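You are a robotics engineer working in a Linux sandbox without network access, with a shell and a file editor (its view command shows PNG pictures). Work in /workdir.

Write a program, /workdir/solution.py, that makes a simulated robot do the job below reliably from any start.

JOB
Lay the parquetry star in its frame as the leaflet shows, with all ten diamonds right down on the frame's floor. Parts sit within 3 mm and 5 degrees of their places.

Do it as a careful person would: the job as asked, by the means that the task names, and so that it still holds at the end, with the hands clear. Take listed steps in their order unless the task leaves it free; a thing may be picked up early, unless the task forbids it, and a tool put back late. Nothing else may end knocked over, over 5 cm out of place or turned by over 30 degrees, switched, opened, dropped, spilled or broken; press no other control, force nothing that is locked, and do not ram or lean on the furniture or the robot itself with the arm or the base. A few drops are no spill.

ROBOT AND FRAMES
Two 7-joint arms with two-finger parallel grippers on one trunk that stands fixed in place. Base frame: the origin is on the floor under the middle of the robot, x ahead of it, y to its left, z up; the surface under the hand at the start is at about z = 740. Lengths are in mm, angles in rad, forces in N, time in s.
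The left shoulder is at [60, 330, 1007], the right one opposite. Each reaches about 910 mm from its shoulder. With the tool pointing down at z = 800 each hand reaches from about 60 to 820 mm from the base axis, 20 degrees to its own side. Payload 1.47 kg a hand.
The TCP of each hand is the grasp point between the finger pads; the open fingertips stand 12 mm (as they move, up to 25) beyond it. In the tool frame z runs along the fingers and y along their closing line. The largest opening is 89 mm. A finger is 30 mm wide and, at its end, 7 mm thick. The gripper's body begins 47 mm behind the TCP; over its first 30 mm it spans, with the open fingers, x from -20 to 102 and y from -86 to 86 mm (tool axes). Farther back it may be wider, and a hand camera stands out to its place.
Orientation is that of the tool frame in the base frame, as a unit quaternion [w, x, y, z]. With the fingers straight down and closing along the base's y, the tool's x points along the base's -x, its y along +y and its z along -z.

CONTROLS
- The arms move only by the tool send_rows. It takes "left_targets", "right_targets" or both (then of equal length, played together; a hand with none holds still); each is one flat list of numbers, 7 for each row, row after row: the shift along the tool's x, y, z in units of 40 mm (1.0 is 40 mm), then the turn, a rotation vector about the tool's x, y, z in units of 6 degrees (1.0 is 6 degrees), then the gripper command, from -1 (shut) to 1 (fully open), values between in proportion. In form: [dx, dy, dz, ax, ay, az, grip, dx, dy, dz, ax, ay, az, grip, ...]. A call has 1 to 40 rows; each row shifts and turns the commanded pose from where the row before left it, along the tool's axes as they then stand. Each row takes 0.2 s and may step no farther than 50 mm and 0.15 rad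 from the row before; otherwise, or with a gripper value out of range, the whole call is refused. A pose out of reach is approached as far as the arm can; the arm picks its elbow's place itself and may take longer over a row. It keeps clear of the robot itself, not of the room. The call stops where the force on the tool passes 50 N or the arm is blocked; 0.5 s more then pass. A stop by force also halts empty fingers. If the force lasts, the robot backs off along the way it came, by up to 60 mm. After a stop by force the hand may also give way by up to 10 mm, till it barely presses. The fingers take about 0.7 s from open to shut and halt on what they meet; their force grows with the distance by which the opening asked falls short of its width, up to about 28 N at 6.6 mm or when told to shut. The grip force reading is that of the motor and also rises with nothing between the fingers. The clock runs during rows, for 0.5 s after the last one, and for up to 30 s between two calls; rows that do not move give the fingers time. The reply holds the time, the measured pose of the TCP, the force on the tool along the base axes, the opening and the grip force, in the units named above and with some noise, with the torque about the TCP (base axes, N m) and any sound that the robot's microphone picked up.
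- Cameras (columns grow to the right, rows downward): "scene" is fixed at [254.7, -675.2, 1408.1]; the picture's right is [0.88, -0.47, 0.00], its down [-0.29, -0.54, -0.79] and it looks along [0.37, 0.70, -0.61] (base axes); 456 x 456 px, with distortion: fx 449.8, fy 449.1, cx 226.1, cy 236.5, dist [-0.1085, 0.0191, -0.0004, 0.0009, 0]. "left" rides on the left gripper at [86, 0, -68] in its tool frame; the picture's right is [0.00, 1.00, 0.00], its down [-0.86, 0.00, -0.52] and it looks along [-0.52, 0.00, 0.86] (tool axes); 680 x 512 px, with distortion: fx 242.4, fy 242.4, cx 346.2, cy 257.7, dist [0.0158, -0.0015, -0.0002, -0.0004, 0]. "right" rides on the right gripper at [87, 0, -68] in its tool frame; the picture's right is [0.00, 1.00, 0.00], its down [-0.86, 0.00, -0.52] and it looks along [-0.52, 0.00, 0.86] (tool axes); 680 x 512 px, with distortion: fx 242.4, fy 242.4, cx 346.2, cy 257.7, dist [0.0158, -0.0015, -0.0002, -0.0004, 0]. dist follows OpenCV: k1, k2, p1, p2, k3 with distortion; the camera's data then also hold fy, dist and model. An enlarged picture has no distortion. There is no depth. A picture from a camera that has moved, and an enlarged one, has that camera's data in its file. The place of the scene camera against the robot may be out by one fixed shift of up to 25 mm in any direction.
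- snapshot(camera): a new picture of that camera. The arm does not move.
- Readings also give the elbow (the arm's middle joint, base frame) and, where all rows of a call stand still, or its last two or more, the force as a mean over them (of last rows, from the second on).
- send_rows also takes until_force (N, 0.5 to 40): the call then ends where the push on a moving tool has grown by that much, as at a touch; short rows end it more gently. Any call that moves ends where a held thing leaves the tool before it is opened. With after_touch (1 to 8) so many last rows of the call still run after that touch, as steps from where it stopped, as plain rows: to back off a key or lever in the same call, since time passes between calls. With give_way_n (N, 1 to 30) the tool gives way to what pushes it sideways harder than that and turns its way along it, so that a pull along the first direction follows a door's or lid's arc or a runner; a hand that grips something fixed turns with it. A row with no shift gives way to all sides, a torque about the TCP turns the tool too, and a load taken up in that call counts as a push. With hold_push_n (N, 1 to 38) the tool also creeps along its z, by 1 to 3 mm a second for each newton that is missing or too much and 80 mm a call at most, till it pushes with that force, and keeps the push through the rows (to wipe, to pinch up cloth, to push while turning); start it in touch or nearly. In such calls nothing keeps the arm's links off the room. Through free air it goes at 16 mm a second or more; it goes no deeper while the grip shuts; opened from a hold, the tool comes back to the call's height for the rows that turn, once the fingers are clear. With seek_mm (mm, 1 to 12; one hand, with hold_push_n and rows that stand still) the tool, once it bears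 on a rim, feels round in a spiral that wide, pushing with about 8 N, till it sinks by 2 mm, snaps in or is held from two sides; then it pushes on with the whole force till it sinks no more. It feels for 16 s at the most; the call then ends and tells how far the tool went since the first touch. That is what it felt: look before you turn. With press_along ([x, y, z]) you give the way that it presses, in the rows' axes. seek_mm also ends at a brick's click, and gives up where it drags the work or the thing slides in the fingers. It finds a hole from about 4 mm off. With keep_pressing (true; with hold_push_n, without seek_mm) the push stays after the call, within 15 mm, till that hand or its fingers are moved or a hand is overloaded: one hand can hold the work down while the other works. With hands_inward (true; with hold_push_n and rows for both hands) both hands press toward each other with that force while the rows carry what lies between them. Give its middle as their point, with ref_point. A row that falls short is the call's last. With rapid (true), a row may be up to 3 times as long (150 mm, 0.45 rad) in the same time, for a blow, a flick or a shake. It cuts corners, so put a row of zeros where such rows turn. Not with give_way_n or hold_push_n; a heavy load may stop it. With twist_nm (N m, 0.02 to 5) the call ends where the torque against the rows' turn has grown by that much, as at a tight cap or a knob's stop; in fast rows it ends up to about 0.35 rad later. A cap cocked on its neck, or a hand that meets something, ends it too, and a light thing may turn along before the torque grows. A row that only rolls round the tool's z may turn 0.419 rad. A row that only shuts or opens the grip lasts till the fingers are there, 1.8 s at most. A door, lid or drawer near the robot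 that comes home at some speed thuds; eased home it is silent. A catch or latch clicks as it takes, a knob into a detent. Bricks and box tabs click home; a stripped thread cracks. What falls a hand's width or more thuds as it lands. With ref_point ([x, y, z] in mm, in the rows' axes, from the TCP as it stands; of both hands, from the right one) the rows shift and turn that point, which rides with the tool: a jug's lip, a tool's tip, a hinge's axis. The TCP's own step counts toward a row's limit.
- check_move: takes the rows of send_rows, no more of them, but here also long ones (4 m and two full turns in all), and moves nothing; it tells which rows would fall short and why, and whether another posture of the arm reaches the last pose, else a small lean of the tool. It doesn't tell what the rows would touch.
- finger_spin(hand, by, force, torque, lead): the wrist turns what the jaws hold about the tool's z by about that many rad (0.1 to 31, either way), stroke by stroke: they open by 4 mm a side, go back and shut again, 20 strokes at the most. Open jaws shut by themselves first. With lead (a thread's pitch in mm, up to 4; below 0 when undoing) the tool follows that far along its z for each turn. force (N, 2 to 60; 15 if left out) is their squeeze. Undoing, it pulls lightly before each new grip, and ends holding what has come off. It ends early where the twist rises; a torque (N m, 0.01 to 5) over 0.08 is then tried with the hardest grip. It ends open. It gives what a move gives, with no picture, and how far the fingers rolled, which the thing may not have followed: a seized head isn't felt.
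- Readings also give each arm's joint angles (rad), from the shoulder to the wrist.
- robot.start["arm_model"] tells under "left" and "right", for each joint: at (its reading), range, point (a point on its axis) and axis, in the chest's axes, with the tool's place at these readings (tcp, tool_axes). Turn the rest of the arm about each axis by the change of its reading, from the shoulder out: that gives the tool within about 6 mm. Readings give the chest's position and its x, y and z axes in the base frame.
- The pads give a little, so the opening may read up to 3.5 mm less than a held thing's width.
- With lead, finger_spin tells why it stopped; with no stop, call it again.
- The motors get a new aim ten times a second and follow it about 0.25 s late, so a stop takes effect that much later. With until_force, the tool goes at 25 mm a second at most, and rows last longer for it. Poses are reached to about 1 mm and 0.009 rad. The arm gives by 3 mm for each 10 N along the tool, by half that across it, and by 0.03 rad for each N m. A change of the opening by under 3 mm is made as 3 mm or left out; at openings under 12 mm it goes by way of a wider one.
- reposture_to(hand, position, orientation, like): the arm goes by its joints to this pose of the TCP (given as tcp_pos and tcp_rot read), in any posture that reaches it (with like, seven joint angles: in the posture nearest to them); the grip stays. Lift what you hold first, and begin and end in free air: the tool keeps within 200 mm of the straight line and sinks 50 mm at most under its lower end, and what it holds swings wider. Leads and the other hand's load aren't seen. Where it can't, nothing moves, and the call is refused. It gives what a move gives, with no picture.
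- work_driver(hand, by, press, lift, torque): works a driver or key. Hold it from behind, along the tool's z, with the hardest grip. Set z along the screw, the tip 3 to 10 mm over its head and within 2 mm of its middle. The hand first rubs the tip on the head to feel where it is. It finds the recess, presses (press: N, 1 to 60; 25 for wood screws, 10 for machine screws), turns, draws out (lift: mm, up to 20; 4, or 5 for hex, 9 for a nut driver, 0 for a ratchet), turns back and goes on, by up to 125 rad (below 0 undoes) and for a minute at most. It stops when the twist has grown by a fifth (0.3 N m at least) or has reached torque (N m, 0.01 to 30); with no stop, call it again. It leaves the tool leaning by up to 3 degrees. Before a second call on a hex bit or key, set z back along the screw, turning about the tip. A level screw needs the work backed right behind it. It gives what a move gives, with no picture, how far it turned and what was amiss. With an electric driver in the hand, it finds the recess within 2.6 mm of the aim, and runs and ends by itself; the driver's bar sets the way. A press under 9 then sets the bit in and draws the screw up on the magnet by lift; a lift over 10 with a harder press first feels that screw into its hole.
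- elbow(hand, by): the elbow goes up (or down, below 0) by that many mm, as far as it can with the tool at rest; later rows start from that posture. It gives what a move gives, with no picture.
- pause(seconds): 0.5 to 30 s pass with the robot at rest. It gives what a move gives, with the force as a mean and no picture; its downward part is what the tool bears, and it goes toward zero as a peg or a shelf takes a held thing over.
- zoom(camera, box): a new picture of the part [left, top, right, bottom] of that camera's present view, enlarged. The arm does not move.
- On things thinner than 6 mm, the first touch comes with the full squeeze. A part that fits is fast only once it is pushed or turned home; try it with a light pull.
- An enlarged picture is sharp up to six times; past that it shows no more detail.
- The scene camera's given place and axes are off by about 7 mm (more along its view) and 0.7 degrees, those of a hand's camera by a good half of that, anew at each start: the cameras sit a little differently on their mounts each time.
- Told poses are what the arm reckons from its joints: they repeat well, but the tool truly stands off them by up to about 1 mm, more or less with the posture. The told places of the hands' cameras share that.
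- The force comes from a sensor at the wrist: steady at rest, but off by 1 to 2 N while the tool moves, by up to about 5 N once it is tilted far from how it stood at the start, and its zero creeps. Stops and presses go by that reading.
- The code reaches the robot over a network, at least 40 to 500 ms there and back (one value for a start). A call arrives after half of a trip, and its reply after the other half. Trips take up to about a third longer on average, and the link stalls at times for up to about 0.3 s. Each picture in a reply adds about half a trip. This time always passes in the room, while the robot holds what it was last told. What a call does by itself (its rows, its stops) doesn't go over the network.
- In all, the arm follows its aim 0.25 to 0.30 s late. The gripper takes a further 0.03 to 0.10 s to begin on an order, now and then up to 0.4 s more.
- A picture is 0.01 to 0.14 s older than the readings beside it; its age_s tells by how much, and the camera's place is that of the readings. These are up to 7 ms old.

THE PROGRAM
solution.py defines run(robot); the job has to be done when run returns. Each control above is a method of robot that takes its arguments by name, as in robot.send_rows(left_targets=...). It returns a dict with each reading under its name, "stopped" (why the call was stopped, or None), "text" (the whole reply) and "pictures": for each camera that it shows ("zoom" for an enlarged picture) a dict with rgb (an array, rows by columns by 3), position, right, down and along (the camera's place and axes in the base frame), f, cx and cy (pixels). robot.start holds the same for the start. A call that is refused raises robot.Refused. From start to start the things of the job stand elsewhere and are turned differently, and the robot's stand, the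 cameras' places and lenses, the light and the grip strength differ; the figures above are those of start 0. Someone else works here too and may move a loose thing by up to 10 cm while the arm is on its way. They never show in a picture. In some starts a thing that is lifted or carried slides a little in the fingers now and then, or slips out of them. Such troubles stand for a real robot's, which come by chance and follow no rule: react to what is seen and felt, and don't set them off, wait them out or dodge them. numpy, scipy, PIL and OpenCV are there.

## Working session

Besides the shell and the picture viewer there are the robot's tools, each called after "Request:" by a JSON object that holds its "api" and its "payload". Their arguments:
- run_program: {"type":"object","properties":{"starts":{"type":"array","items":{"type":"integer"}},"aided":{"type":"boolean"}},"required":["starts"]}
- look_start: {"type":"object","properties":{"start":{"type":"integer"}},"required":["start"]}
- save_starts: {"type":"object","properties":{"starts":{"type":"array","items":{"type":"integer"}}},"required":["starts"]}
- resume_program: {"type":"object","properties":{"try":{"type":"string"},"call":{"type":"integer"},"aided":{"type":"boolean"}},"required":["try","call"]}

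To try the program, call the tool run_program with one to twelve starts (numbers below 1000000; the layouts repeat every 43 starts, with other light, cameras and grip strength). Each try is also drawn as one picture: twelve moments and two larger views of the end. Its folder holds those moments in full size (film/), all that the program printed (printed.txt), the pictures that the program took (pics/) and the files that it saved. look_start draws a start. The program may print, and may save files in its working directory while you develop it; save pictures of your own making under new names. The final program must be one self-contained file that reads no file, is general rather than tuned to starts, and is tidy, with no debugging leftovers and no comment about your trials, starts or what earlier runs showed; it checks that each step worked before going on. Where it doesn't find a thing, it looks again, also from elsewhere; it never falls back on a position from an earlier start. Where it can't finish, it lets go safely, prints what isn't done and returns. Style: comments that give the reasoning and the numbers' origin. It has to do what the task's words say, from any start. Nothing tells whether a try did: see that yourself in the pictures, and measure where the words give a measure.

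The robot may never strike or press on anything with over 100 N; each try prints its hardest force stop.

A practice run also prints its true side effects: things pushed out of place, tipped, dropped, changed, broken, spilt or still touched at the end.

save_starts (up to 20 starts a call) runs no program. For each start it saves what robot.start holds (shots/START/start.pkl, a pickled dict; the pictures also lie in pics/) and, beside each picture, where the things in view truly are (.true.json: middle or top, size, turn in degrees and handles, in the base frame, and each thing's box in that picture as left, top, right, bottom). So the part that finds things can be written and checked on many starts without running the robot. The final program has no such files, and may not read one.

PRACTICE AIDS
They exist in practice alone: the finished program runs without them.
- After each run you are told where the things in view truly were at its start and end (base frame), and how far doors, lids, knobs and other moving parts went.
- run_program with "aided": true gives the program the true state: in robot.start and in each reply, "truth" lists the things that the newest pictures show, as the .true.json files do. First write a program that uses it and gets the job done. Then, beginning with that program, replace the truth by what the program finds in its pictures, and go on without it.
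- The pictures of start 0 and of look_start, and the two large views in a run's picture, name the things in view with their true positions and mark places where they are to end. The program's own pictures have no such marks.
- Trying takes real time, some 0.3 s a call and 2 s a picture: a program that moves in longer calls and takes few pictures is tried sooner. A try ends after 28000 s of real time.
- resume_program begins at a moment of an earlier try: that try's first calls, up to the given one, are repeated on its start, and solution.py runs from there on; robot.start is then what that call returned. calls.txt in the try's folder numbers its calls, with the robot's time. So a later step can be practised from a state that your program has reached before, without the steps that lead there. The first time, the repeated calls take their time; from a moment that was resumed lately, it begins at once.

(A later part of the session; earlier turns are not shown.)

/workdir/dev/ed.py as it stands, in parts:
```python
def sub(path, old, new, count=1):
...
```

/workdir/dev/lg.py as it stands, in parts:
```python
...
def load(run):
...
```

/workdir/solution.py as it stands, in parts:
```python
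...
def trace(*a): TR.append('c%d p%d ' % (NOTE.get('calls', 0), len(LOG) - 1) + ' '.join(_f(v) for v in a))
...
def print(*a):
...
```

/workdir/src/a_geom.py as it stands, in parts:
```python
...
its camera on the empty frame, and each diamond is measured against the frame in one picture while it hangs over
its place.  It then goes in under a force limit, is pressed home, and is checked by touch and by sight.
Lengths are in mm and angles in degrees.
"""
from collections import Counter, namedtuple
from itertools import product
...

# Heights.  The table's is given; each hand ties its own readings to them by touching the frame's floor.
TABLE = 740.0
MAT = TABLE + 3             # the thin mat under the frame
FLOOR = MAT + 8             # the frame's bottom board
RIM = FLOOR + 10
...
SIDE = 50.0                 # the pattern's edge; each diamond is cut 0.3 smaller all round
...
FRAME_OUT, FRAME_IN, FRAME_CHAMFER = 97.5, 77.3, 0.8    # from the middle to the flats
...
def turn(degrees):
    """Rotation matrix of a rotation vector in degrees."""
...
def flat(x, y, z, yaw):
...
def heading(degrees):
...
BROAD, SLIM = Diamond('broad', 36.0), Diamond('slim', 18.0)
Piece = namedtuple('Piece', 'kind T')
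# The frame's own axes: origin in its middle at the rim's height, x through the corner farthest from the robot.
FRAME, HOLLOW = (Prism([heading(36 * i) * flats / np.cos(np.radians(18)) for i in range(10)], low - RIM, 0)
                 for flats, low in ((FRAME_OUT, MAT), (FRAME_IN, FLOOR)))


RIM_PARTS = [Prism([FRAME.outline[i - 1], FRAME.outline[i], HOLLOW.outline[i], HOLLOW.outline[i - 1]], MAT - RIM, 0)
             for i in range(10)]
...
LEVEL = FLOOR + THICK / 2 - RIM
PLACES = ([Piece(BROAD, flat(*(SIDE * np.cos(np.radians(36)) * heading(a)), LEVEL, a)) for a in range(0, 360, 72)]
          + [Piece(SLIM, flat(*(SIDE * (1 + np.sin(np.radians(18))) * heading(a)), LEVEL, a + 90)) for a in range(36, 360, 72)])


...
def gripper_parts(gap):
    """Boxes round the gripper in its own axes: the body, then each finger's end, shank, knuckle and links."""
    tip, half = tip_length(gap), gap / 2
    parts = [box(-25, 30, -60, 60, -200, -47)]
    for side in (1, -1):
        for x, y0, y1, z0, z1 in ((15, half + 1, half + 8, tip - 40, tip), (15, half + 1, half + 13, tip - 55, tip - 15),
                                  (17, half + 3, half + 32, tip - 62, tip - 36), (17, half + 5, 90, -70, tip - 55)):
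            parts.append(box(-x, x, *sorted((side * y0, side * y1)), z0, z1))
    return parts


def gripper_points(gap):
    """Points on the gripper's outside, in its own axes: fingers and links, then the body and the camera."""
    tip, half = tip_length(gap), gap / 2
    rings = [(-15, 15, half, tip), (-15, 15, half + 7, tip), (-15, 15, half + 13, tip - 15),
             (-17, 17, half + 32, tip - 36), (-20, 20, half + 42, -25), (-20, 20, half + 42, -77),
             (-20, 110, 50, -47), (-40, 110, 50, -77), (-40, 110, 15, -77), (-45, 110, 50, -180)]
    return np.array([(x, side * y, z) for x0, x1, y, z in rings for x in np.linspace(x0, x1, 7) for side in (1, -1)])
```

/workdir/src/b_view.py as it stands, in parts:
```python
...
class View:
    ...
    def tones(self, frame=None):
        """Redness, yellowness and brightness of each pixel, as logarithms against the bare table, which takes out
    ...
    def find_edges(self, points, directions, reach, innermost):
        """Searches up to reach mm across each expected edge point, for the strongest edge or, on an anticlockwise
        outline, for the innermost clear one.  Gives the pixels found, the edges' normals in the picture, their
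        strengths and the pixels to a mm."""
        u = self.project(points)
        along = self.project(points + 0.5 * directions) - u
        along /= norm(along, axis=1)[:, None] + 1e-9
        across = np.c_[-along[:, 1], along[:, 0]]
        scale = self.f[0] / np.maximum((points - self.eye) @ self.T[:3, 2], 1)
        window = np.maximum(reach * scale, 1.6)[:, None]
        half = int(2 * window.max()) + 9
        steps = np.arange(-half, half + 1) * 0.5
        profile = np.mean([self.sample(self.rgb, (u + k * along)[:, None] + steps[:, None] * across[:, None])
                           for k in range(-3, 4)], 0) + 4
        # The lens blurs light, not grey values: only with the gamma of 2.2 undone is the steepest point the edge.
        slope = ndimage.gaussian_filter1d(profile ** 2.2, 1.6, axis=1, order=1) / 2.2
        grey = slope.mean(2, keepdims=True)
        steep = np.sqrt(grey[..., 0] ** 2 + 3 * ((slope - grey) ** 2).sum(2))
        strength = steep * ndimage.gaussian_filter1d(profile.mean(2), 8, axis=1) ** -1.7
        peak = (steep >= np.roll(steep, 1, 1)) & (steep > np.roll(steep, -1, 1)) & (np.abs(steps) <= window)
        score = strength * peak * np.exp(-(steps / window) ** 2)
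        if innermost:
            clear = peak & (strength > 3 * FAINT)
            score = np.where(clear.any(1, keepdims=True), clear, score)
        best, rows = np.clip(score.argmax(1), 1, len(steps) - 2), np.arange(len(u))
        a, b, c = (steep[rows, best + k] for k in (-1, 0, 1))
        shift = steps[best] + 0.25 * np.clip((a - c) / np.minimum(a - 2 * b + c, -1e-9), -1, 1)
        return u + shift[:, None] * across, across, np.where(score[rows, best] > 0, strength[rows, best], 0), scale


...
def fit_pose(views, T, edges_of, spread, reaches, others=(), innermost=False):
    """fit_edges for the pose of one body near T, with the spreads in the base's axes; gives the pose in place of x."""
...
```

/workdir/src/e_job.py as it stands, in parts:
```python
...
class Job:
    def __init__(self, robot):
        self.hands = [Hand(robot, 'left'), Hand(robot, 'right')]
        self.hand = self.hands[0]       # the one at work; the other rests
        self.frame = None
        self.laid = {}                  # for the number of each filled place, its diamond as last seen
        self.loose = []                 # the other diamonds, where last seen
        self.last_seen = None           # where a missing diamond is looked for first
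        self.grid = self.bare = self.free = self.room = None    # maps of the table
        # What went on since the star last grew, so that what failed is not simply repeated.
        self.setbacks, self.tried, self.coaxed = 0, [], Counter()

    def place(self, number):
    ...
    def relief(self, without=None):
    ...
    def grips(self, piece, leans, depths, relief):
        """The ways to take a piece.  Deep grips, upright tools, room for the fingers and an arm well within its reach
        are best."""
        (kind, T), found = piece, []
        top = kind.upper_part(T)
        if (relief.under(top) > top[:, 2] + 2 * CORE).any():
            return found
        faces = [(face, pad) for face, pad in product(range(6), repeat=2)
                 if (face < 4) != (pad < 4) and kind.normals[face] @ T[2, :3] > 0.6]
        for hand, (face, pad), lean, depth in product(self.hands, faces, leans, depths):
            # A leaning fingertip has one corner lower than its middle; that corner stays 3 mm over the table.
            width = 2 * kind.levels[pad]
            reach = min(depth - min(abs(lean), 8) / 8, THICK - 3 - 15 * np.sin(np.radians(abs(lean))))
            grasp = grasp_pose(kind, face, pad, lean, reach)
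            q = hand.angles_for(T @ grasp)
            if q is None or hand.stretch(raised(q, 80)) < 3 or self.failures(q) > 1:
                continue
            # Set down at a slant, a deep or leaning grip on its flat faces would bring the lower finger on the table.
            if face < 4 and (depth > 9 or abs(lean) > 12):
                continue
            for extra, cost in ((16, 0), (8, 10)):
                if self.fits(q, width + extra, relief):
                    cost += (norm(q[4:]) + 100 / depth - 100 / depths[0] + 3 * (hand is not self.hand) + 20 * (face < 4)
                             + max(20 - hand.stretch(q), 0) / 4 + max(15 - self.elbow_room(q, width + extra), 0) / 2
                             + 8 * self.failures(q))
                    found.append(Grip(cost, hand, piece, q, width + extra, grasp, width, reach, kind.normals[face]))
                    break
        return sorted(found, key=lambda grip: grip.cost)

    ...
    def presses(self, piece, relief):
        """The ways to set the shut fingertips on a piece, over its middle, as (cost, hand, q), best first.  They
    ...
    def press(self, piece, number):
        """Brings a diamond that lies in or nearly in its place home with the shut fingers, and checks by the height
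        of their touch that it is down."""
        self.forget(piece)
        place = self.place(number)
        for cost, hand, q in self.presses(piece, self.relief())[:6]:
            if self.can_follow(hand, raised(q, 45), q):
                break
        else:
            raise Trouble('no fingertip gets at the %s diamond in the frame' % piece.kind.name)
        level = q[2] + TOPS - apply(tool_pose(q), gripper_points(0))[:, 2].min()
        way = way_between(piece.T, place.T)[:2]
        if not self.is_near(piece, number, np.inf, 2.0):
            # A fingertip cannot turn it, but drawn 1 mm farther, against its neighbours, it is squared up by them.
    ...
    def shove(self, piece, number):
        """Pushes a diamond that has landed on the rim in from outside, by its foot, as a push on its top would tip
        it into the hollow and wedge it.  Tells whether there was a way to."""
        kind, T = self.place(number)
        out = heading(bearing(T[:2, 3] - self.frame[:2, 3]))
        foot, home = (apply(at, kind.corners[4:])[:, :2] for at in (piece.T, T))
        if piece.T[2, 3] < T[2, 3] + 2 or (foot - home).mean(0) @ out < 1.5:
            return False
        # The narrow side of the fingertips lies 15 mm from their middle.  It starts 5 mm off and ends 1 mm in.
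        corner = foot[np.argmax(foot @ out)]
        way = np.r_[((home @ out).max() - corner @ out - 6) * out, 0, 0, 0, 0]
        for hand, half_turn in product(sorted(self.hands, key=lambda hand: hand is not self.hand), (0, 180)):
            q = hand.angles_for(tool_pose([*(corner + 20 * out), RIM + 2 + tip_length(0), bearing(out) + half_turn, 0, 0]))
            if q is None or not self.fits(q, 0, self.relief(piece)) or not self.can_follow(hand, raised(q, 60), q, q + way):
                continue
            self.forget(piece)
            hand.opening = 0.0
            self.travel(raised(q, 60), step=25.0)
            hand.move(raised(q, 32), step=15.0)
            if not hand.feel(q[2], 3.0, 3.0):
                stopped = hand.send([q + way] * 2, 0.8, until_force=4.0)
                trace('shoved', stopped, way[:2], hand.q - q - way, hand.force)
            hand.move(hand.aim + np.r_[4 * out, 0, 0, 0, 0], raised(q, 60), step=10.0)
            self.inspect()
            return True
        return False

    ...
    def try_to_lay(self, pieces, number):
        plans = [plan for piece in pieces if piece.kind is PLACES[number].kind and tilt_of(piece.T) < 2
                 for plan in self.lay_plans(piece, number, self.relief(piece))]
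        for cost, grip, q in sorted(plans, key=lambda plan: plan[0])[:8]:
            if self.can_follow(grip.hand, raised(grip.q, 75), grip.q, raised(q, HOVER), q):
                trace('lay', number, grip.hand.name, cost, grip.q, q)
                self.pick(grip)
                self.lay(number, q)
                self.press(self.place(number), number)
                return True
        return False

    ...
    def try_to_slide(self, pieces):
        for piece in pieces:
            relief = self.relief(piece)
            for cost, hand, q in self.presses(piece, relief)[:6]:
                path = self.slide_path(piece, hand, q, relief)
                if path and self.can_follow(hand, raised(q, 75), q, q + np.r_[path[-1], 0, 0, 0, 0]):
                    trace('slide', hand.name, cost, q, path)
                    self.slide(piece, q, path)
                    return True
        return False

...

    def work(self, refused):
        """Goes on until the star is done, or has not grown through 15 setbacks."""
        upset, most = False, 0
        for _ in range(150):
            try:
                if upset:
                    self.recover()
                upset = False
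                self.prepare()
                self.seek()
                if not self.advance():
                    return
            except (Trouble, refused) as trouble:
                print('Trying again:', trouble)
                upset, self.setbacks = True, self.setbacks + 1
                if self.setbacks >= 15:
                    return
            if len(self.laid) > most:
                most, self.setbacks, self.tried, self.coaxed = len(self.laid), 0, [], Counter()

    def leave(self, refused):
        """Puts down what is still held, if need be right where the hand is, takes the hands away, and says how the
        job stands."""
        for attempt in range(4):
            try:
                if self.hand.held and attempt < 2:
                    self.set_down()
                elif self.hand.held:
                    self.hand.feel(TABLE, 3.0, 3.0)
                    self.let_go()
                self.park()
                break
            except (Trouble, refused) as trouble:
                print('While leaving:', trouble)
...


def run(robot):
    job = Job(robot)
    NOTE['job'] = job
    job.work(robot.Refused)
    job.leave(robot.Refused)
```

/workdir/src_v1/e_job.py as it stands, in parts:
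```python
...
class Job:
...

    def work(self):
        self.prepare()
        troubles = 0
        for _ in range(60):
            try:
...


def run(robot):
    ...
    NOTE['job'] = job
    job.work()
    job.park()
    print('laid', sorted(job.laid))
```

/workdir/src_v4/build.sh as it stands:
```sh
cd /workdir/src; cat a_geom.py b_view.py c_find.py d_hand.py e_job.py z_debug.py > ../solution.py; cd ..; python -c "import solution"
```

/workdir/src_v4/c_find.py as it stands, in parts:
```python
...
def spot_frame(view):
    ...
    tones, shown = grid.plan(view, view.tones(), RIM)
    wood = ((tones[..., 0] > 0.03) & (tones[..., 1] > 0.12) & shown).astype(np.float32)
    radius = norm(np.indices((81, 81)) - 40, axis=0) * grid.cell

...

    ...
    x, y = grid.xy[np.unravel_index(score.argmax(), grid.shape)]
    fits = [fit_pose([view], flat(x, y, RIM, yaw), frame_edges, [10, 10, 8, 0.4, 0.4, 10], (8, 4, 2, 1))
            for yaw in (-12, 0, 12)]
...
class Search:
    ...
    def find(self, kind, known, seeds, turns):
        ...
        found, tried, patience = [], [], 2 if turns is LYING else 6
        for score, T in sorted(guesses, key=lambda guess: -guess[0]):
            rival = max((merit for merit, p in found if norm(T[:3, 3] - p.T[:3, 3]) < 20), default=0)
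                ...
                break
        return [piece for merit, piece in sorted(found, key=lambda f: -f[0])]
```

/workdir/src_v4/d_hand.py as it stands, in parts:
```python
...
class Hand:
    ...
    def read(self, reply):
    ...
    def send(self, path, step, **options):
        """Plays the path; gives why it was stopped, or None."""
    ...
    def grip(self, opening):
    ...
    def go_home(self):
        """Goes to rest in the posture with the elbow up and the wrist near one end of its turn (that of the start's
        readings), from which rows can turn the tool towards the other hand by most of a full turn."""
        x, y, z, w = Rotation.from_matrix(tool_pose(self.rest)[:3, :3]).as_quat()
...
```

```bash
cd /workdir && python - <<'EOF'
import pickle,glob,numpy as np
C=set()
for f in glob.glob('shots/*/start.pkl'):
    s=pickle.load(open(f,'rb')); C.add(tuple(np.round(s['chest position'])))
print(C)
EOF
PYTHONPATH=dev python - <<'EOF'
from ed import *
sub('a_geom.py','''its place.  It then goes in under a force limit, is pressed home, and is checked by touch and by sight.
''','''its place.  It then goes in under a force limit, is pressed home, and is checked by touch and by sight.
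A diamond that cannot go from where it lies to its place in one grip is first set down, or slid, somewhere handier.
After any setback the hands look round again, and the next step is planned from what they see.
''')
sub('a_geom.py','''# Heights.  The table's is given; each hand ties its own readings to them by touching the frame's floor.
''','''# Heights.  The table's is given, the others are measured by touch and with the hand cameras.  Each hand ties its own
# readings to them by touching the frame's floor.
''')
sub('a_geom.py','''for i in range(10)], low - RIM, 0)
                 for flats, low in ((FRAME_OUT, MAT), (FRAME_IN, FLOOR)))


RIM_PARTS''','''for i in range(10)], low - RIM, 0)
                 for flats, low in ((FRAME_OUT, MAT), (FRAME_IN, FLOOR)))
RIM_PARTS''')
sub('a_geom.py','''PLACES = ([Piece(BROAD, flat(*(SIDE * np.cos(np.radians(36)) * heading(a)), LEVEL, a)) for a in range(0, 360, 72)]
          + [Piece(SLIM, flat(*(SIDE * (1 + np.sin(np.radians(18))) * heading(a)), LEVEL, a + 90)) for a in range(36, 360, 72)])
''','''BROAD_RADIUS, SLIM_RADIUS = SIDE * np.cos(np.radians(36)), SIDE * (1 + np.sin(np.radians(18)))
PLACES = ([Piece(BROAD, flat(*(BROAD_RADIUS * heading(a)), LEVEL, a)) for a in range(0, 360, 72)]
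          + [Piece(SLIM, flat(*(SLIM_RADIUS * heading(a)), LEVEL, a + 90)) for a in range(36, 360, 72)])
''')
sub('a_geom.py','''    """Boxes round the gripper in its own axes: the body, then each finger's end, shank, knuckle and links."""''',
'''    """Boxes round the gripper in its own axes, sized by what it hides in its camera's picture: the body, then each
    finger's end, shank, knuckle and links."""''')
sub('a_geom.py','''    """Points on the gripper's outside, in its own axes: fingers and links, then the body and the camera."""''',
'''    """Points on the gripper's outside, in its own axes: fingers and links as in gripper_parts, then the body and the
    camera as the task gives them.  The first 28 are the fingertips."""''')
sub('b_view.py','''        strength = steep * ndimage''','''        # Its strength is taken on the root of the grey values, as in slopes, where dark and bright have like grain.
        strength = steep * ndimage''')
sub('c_find.py','''    wood = ((tones[..., 0]''','''    # The bounds lie between the table's tones, which are 0, and the wood's.
    wood = ((tones[..., 0]''')
sub('c_find.py','''    fits = [fit_pose([view], flat(x, y, RIM, yaw)''','''    # It looks the same every 36 degrees, so three turns to begin from cover all.
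    fits = [fit_pose([view], flat(x, y, RIM, yaw)''')
sub('c_find.py','for score, T in sorted(guesses,','for _, T in sorted(guesses,')
sub('c_find.py','return [piece for merit, piece in sorted(found','return [piece for _, piece in sorted(found')
sub('d_hand.py','''        """Goes to rest in the posture with the elbow up and the wrist near one end of its turn (that of the start's
        readings), from which rows can turn the tool towards the other hand by most of a full turn."""''',
'''        """Goes to rest in the posture with the elbow up and the last joint near one end of its range, from which
        rows can turn the tool towards the other hand by most of a full turn."""''')
sub('e_job.py','''                stopped = hand.send([q + way] * 2, 0.8, until_force=4.0)
                trace('shoved', stopped, way[:2], hand.q - q - way, hand.force)
''','''                hand.send([q + way] * 2, 0.8, until_force=4.0)
                trace('shoved', way[:2], hand.q - q - way, hand.force)
''')
sub('e_job.py','for cost, hand, q in self.presses(piece, self.relief())[:6]:','for _, hand, q in self.presses(piece, self.relief())[:6]:')
sub('e_job.py','for cost, hand, q in self.presses(piece, relief)[:6]:','for _, hand, q in self.presses(piece, relief)[:6]:')
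sub('e_job.py',"trace('slide', hand.name, cost, q, path)","trace('slide', hand.name, _, q, path)")
sub('e_job.py','for cost, grip, q in sorted(plans','for _, grip, q in sorted(plans')
sub('e_job.py',"trace('lay', number, grip.hand.name, cost,","trace('lay', number, grip.hand.name, _,")
sub('e_job.py','''        """The ways to take a piece.  Deep grips, upright tools, room for the fingers and an arm well within its reach
        are best."""''','''        """The ways to take a piece, best first.  Deep grips, upright tools, room for the fingers and an arm well within
        its reach are best; here and below, each drawback costs as much as so many degrees of lean."""''')
sub('e_job.py','''        self.frame = None
''','''        # A ValueError comes from a picture to which nothing can be fitted; the next picture may do.
        self.troubles = (Trouble, robot.Refused, ValueError)
        self.frame = None
''')
sub('e_job.py','def work(self, refused):','def work(self):')
sub('e_job.py','def leave(self, refused):','def leave(self):')
sub('e_job.py','''            except (Trouble, refused) as trouble:
                print('Trying again:\'''','''            except self.troubles as trouble:
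                print('Trying again:\'''')
sub('e_job.py','''            except (Trouble, refused) as trouble:
                print('While''','''            except self.troubles as trouble:
                print('While''')
sub('e_job.py','''    job.work(robot.Refused)
    job.leave(robot.Refused)''','''    job.work()
    job.leave()''')
EOF
cat > src/final.sh <<'EOF'
cd /workdir/src; cat a_geom.py b_view.py c_find.py d_hand.py e_job.py | grep -v "^ *trace(" | grep -v "NOTE\['job'\]" > ../solution.py; cd ..; python -c "import solution"; python dev/lint.py
EOF
cat > dev/lint.py <<'EOF'
import ast,builtins,re
src=open('/workdir/solution.py').read(); tree=ast.parse(src)
glob=set(dir(builtins))
for n in tree.body:
    if isinstance(n,(ast.FunctionDef,ast.ClassDef)): glob.add(n.name)
    elif isinstance(n,(ast.Import,ast.ImportFrom)): glob|={(a.asname or a.name) for a in n.names}
    else: glob|={m.id for m in ast.walk(n) if isinstance(m,ast.Name) and isinstance(m.ctx,ast.Store)}
funcs=[n for n in tree.body if isinstance(n,ast.FunctionDef)]+[m for n in tree.body if isinstance(n,ast.ClassDef) for m in n.body if isinstance(m,ast.FunctionDef)]
for f in funcs:
    st={m.id for m in ast.walk(f) if isinstance(m,ast.Name) and isinstance(m.ctx,ast.Store)}|{m.arg for m in ast.walk(f) if isinstance(m,ast.arg)}|{m.name for m in ast.walk(f) if isinstance(m,(ast.FunctionDef,ast.ExceptHandler)) and m is not f}
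    ld={m.id for m in ast.walk(f) if isinstance(m,ast.Name) and isinstance(m.ctx,ast.Load)}
    u={x for x in st-ld if x and not x.startswith('_') and x!='self'}; d=ld-st-glob
    if u: print('unused in',f.name,u)
    if d: print('UNDEFINED in',f.name,d)
names={f.name for f in funcs}|(glob-set(dir(builtins)))|{m.attr for m in ast.walk(tree) if isinstance(m,ast.Attribute) and isinstance(m.ctx,ast.Store)}
for x in names:
    if not x.startswith('__') and len(re.findall(r'\b'+x+r'\b',src))<2: print('never used',x)
L=src.split('\n')
for i,l in enumerate(L):
    if len(l)>120: print('long',i+1,len(l))
    if l!=l.rstrip(): print('trailing',i+1)
    if i>3 and l and not L[i-1] and not L[i-2] and not L[i-3]: print('blank',i+1)
print(len(L),'lines')
EOF
sh src/final.sh
```

```text
{(np.float64(-0.0), np.float64(0.0), np.float64(1007.0))}
long 238 121
long 395 121
blank 442
long 454 122
long 456 123
long 629 127
long 664 123
long 671 124
long 719 122
long 742 125
long 846 124
long 866 122
long 1022 123
long 1057 126
long 1132 122
long 1264 130
long 1295 125
long 1329 124
long 1337 128
long 1440 123
long 1441 124
long 1514 121
long 1587 133
1595 lines
```

```bash
cd /workdir && cat src/final.sh && sh src/final.sh; wc -l solution.py src/*.py; awk 'length>120 {print FILENAME": "FNR": "length": "$0}' src/[a-e]_*.py
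```

```text
cd /workdir/src; cat a_geom.py b_view.py c_find.py d_hand.py e_job.py | grep -v "^ *trace(" | grep -v "NOTE\['job'\]" > ../solution.py; cd ..; python -c "import solution"; python dev/lint.py
long 238 121
long 395 121
blank 442
long 454 122
long 456 123
long 629 127
long 664 123
long 671 124
long 719 122
long 742 125
long 846 124
long 866 122
long 1022 123
long 1057 126
long 1132 122
long 1264 130
long 1295 125
long 1329 124
long 1337 128
long 1440 123
long 1441 124
long 1514 121
long 1587 133
1595 lines
  1594 solution.py
   252 src/a_geom.py
   188 src/b_view.py
   254 src/c_find.py
   163 src/d_hand.py
   760 src/e_job.py
    75 src/z_debug.py
  3286 total
src/a_geom.py: 238: 121:         for x, y0, y1, z0, z1 in ((15, half + 1, half + 8, tip - 40, tip), (15, half + 1, half + 13, tip - 55, tip - 15),
src/b_view.py: 143: 121:         trust = np.clip(strength / 0.3, 0, 1) * (strength > FAINT) / (20 * (0.05 ** 2 + slack ** 2 + (0.1 * reach) ** 2))
src/c_find.py: 14: 122:         return cv2.filter2D(wood, -1, area) / np.maximum(cv2.filter2D(shown.astype(np.float32), -1, area), area.sum() / 2)
src/c_find.py: 16: 123:     score = share((radius > FRAME_IN) & (radius < FRAME_OUT)) - share((radius > FRAME_OUT + 8) & (radius < FRAME_OUT + 20))
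src/c_find.py: 189: 127:             score += view.sample((np.tanh(strength / 0.2) * across).astype(np.float32), np.linspace(a, b, 20) + shifts).mean(1)
src/c_find.py: 226: 123:         """Whether a diamond at T would show just where the piece does.  From afar, their edges could not be told apart."""
src/c_find.py: 233: 124:         seeds = seeds[np.any([clues.promising(kind, np.c_[seeds, relief.under(seeds) + THICK]) for clues in self.clues], 0)]
src/d_hand.py: 27: 122:         self.T = pose(np.array(reply[self.name + '_tcp_pos']) - self.offset, Rotation.from_quat([x, y, z, w]).as_matrix())
src/d_hand.py: 50: 125:         return {self.name + '_targets': [float(v) for T in changes for v in (*T[:3, 3] / 40, *turn_of(T[:3, :3]) / 6, grip)]}
src/d_hand.py: 155: 124:             p = apply(inv(self.T @ pose([86.5, 0, -68], np.c_[[0, 1, 0], [-0.855, 0, -0.519], [-0.519, 0, 0.855]])), points)
src/e_job.py: 12: 122: # grasp is the tool's pose on the piece; the fingers close to width, and reach by depth past the face whose normal is out.
src/e_job.py: 171: 123:             pushed = fit_pose([view], self.frame, frame_edges, [4, 4, 0.7, 0.15, 0.15, 1.5], (6, 3, 1.5, 0.7, 0.4), others)
src/e_job.py: 208: 126:         self.pick_out(search, seeds[ground[self.grid.index(seeds)] & (norm(seeds - self.frame[:2, 3], axis=1) > 115)], fallen)
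src/e_job.py: 283: 122:             fit = fit_pose(search.views, T, kind.top_edges, [3, 3, 0.2, 0.1, 0.1, 4], (3, 2, 1.5), others, innermost=True)
src/e_job.py: 416: 130:         merit, seen = Search([view], self.frame).confirm(piece.kind, piece.T, self.known(), 0.3 + 0.1 * piece.kind.slope(piece.T),
src/e_job.py: 448: 125:         hand.move(raised(hand.aim, max(self.relief().height.max() + 12 - apply(T, kind.corners)[:, 2].min(), 12)), step=12.0)
src/e_job.py: 483: 124:         pads = [(box(-16, 16, *sorted((s * (hand.gap / 2 - 3), s * (hand.gap / 2 + 3))), end - depth - 3, end), hand.T, 0.0)
src/e_job.py: 491: 128:             fit = fit_edges([view], lambda x: [(camera, hand.T @ moved(start + x))], kind.edges, spread, (2, 1, 0.5, 0.4), pads)
src/e_job.py: 600: 123:             q = hand.angles_for(tool_pose([*(corner + 20 * out), RIM + 2 + tip_length(0), bearing(out) + half_turn, 0, 0]))
src/e_job.py: 601: 124:             if q is None or not self.fits(q, 0, self.relief(piece)) or not self.can_follow(hand, raised(q, 60), q, q + way):
src/e_job.py: 679: 121:                   if FRAME.outside_by(apply(inv(self.frame), apply(p.T, p.kind.section(3, 0))) * [1, 1, 0]).min() < 1e-6]
src/e_job.py: 752: 133:         undone = [number + 1 for number in range(10) if number not in self.laid or not self.is_near(self.laid[number], number, 3, 5)]
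```

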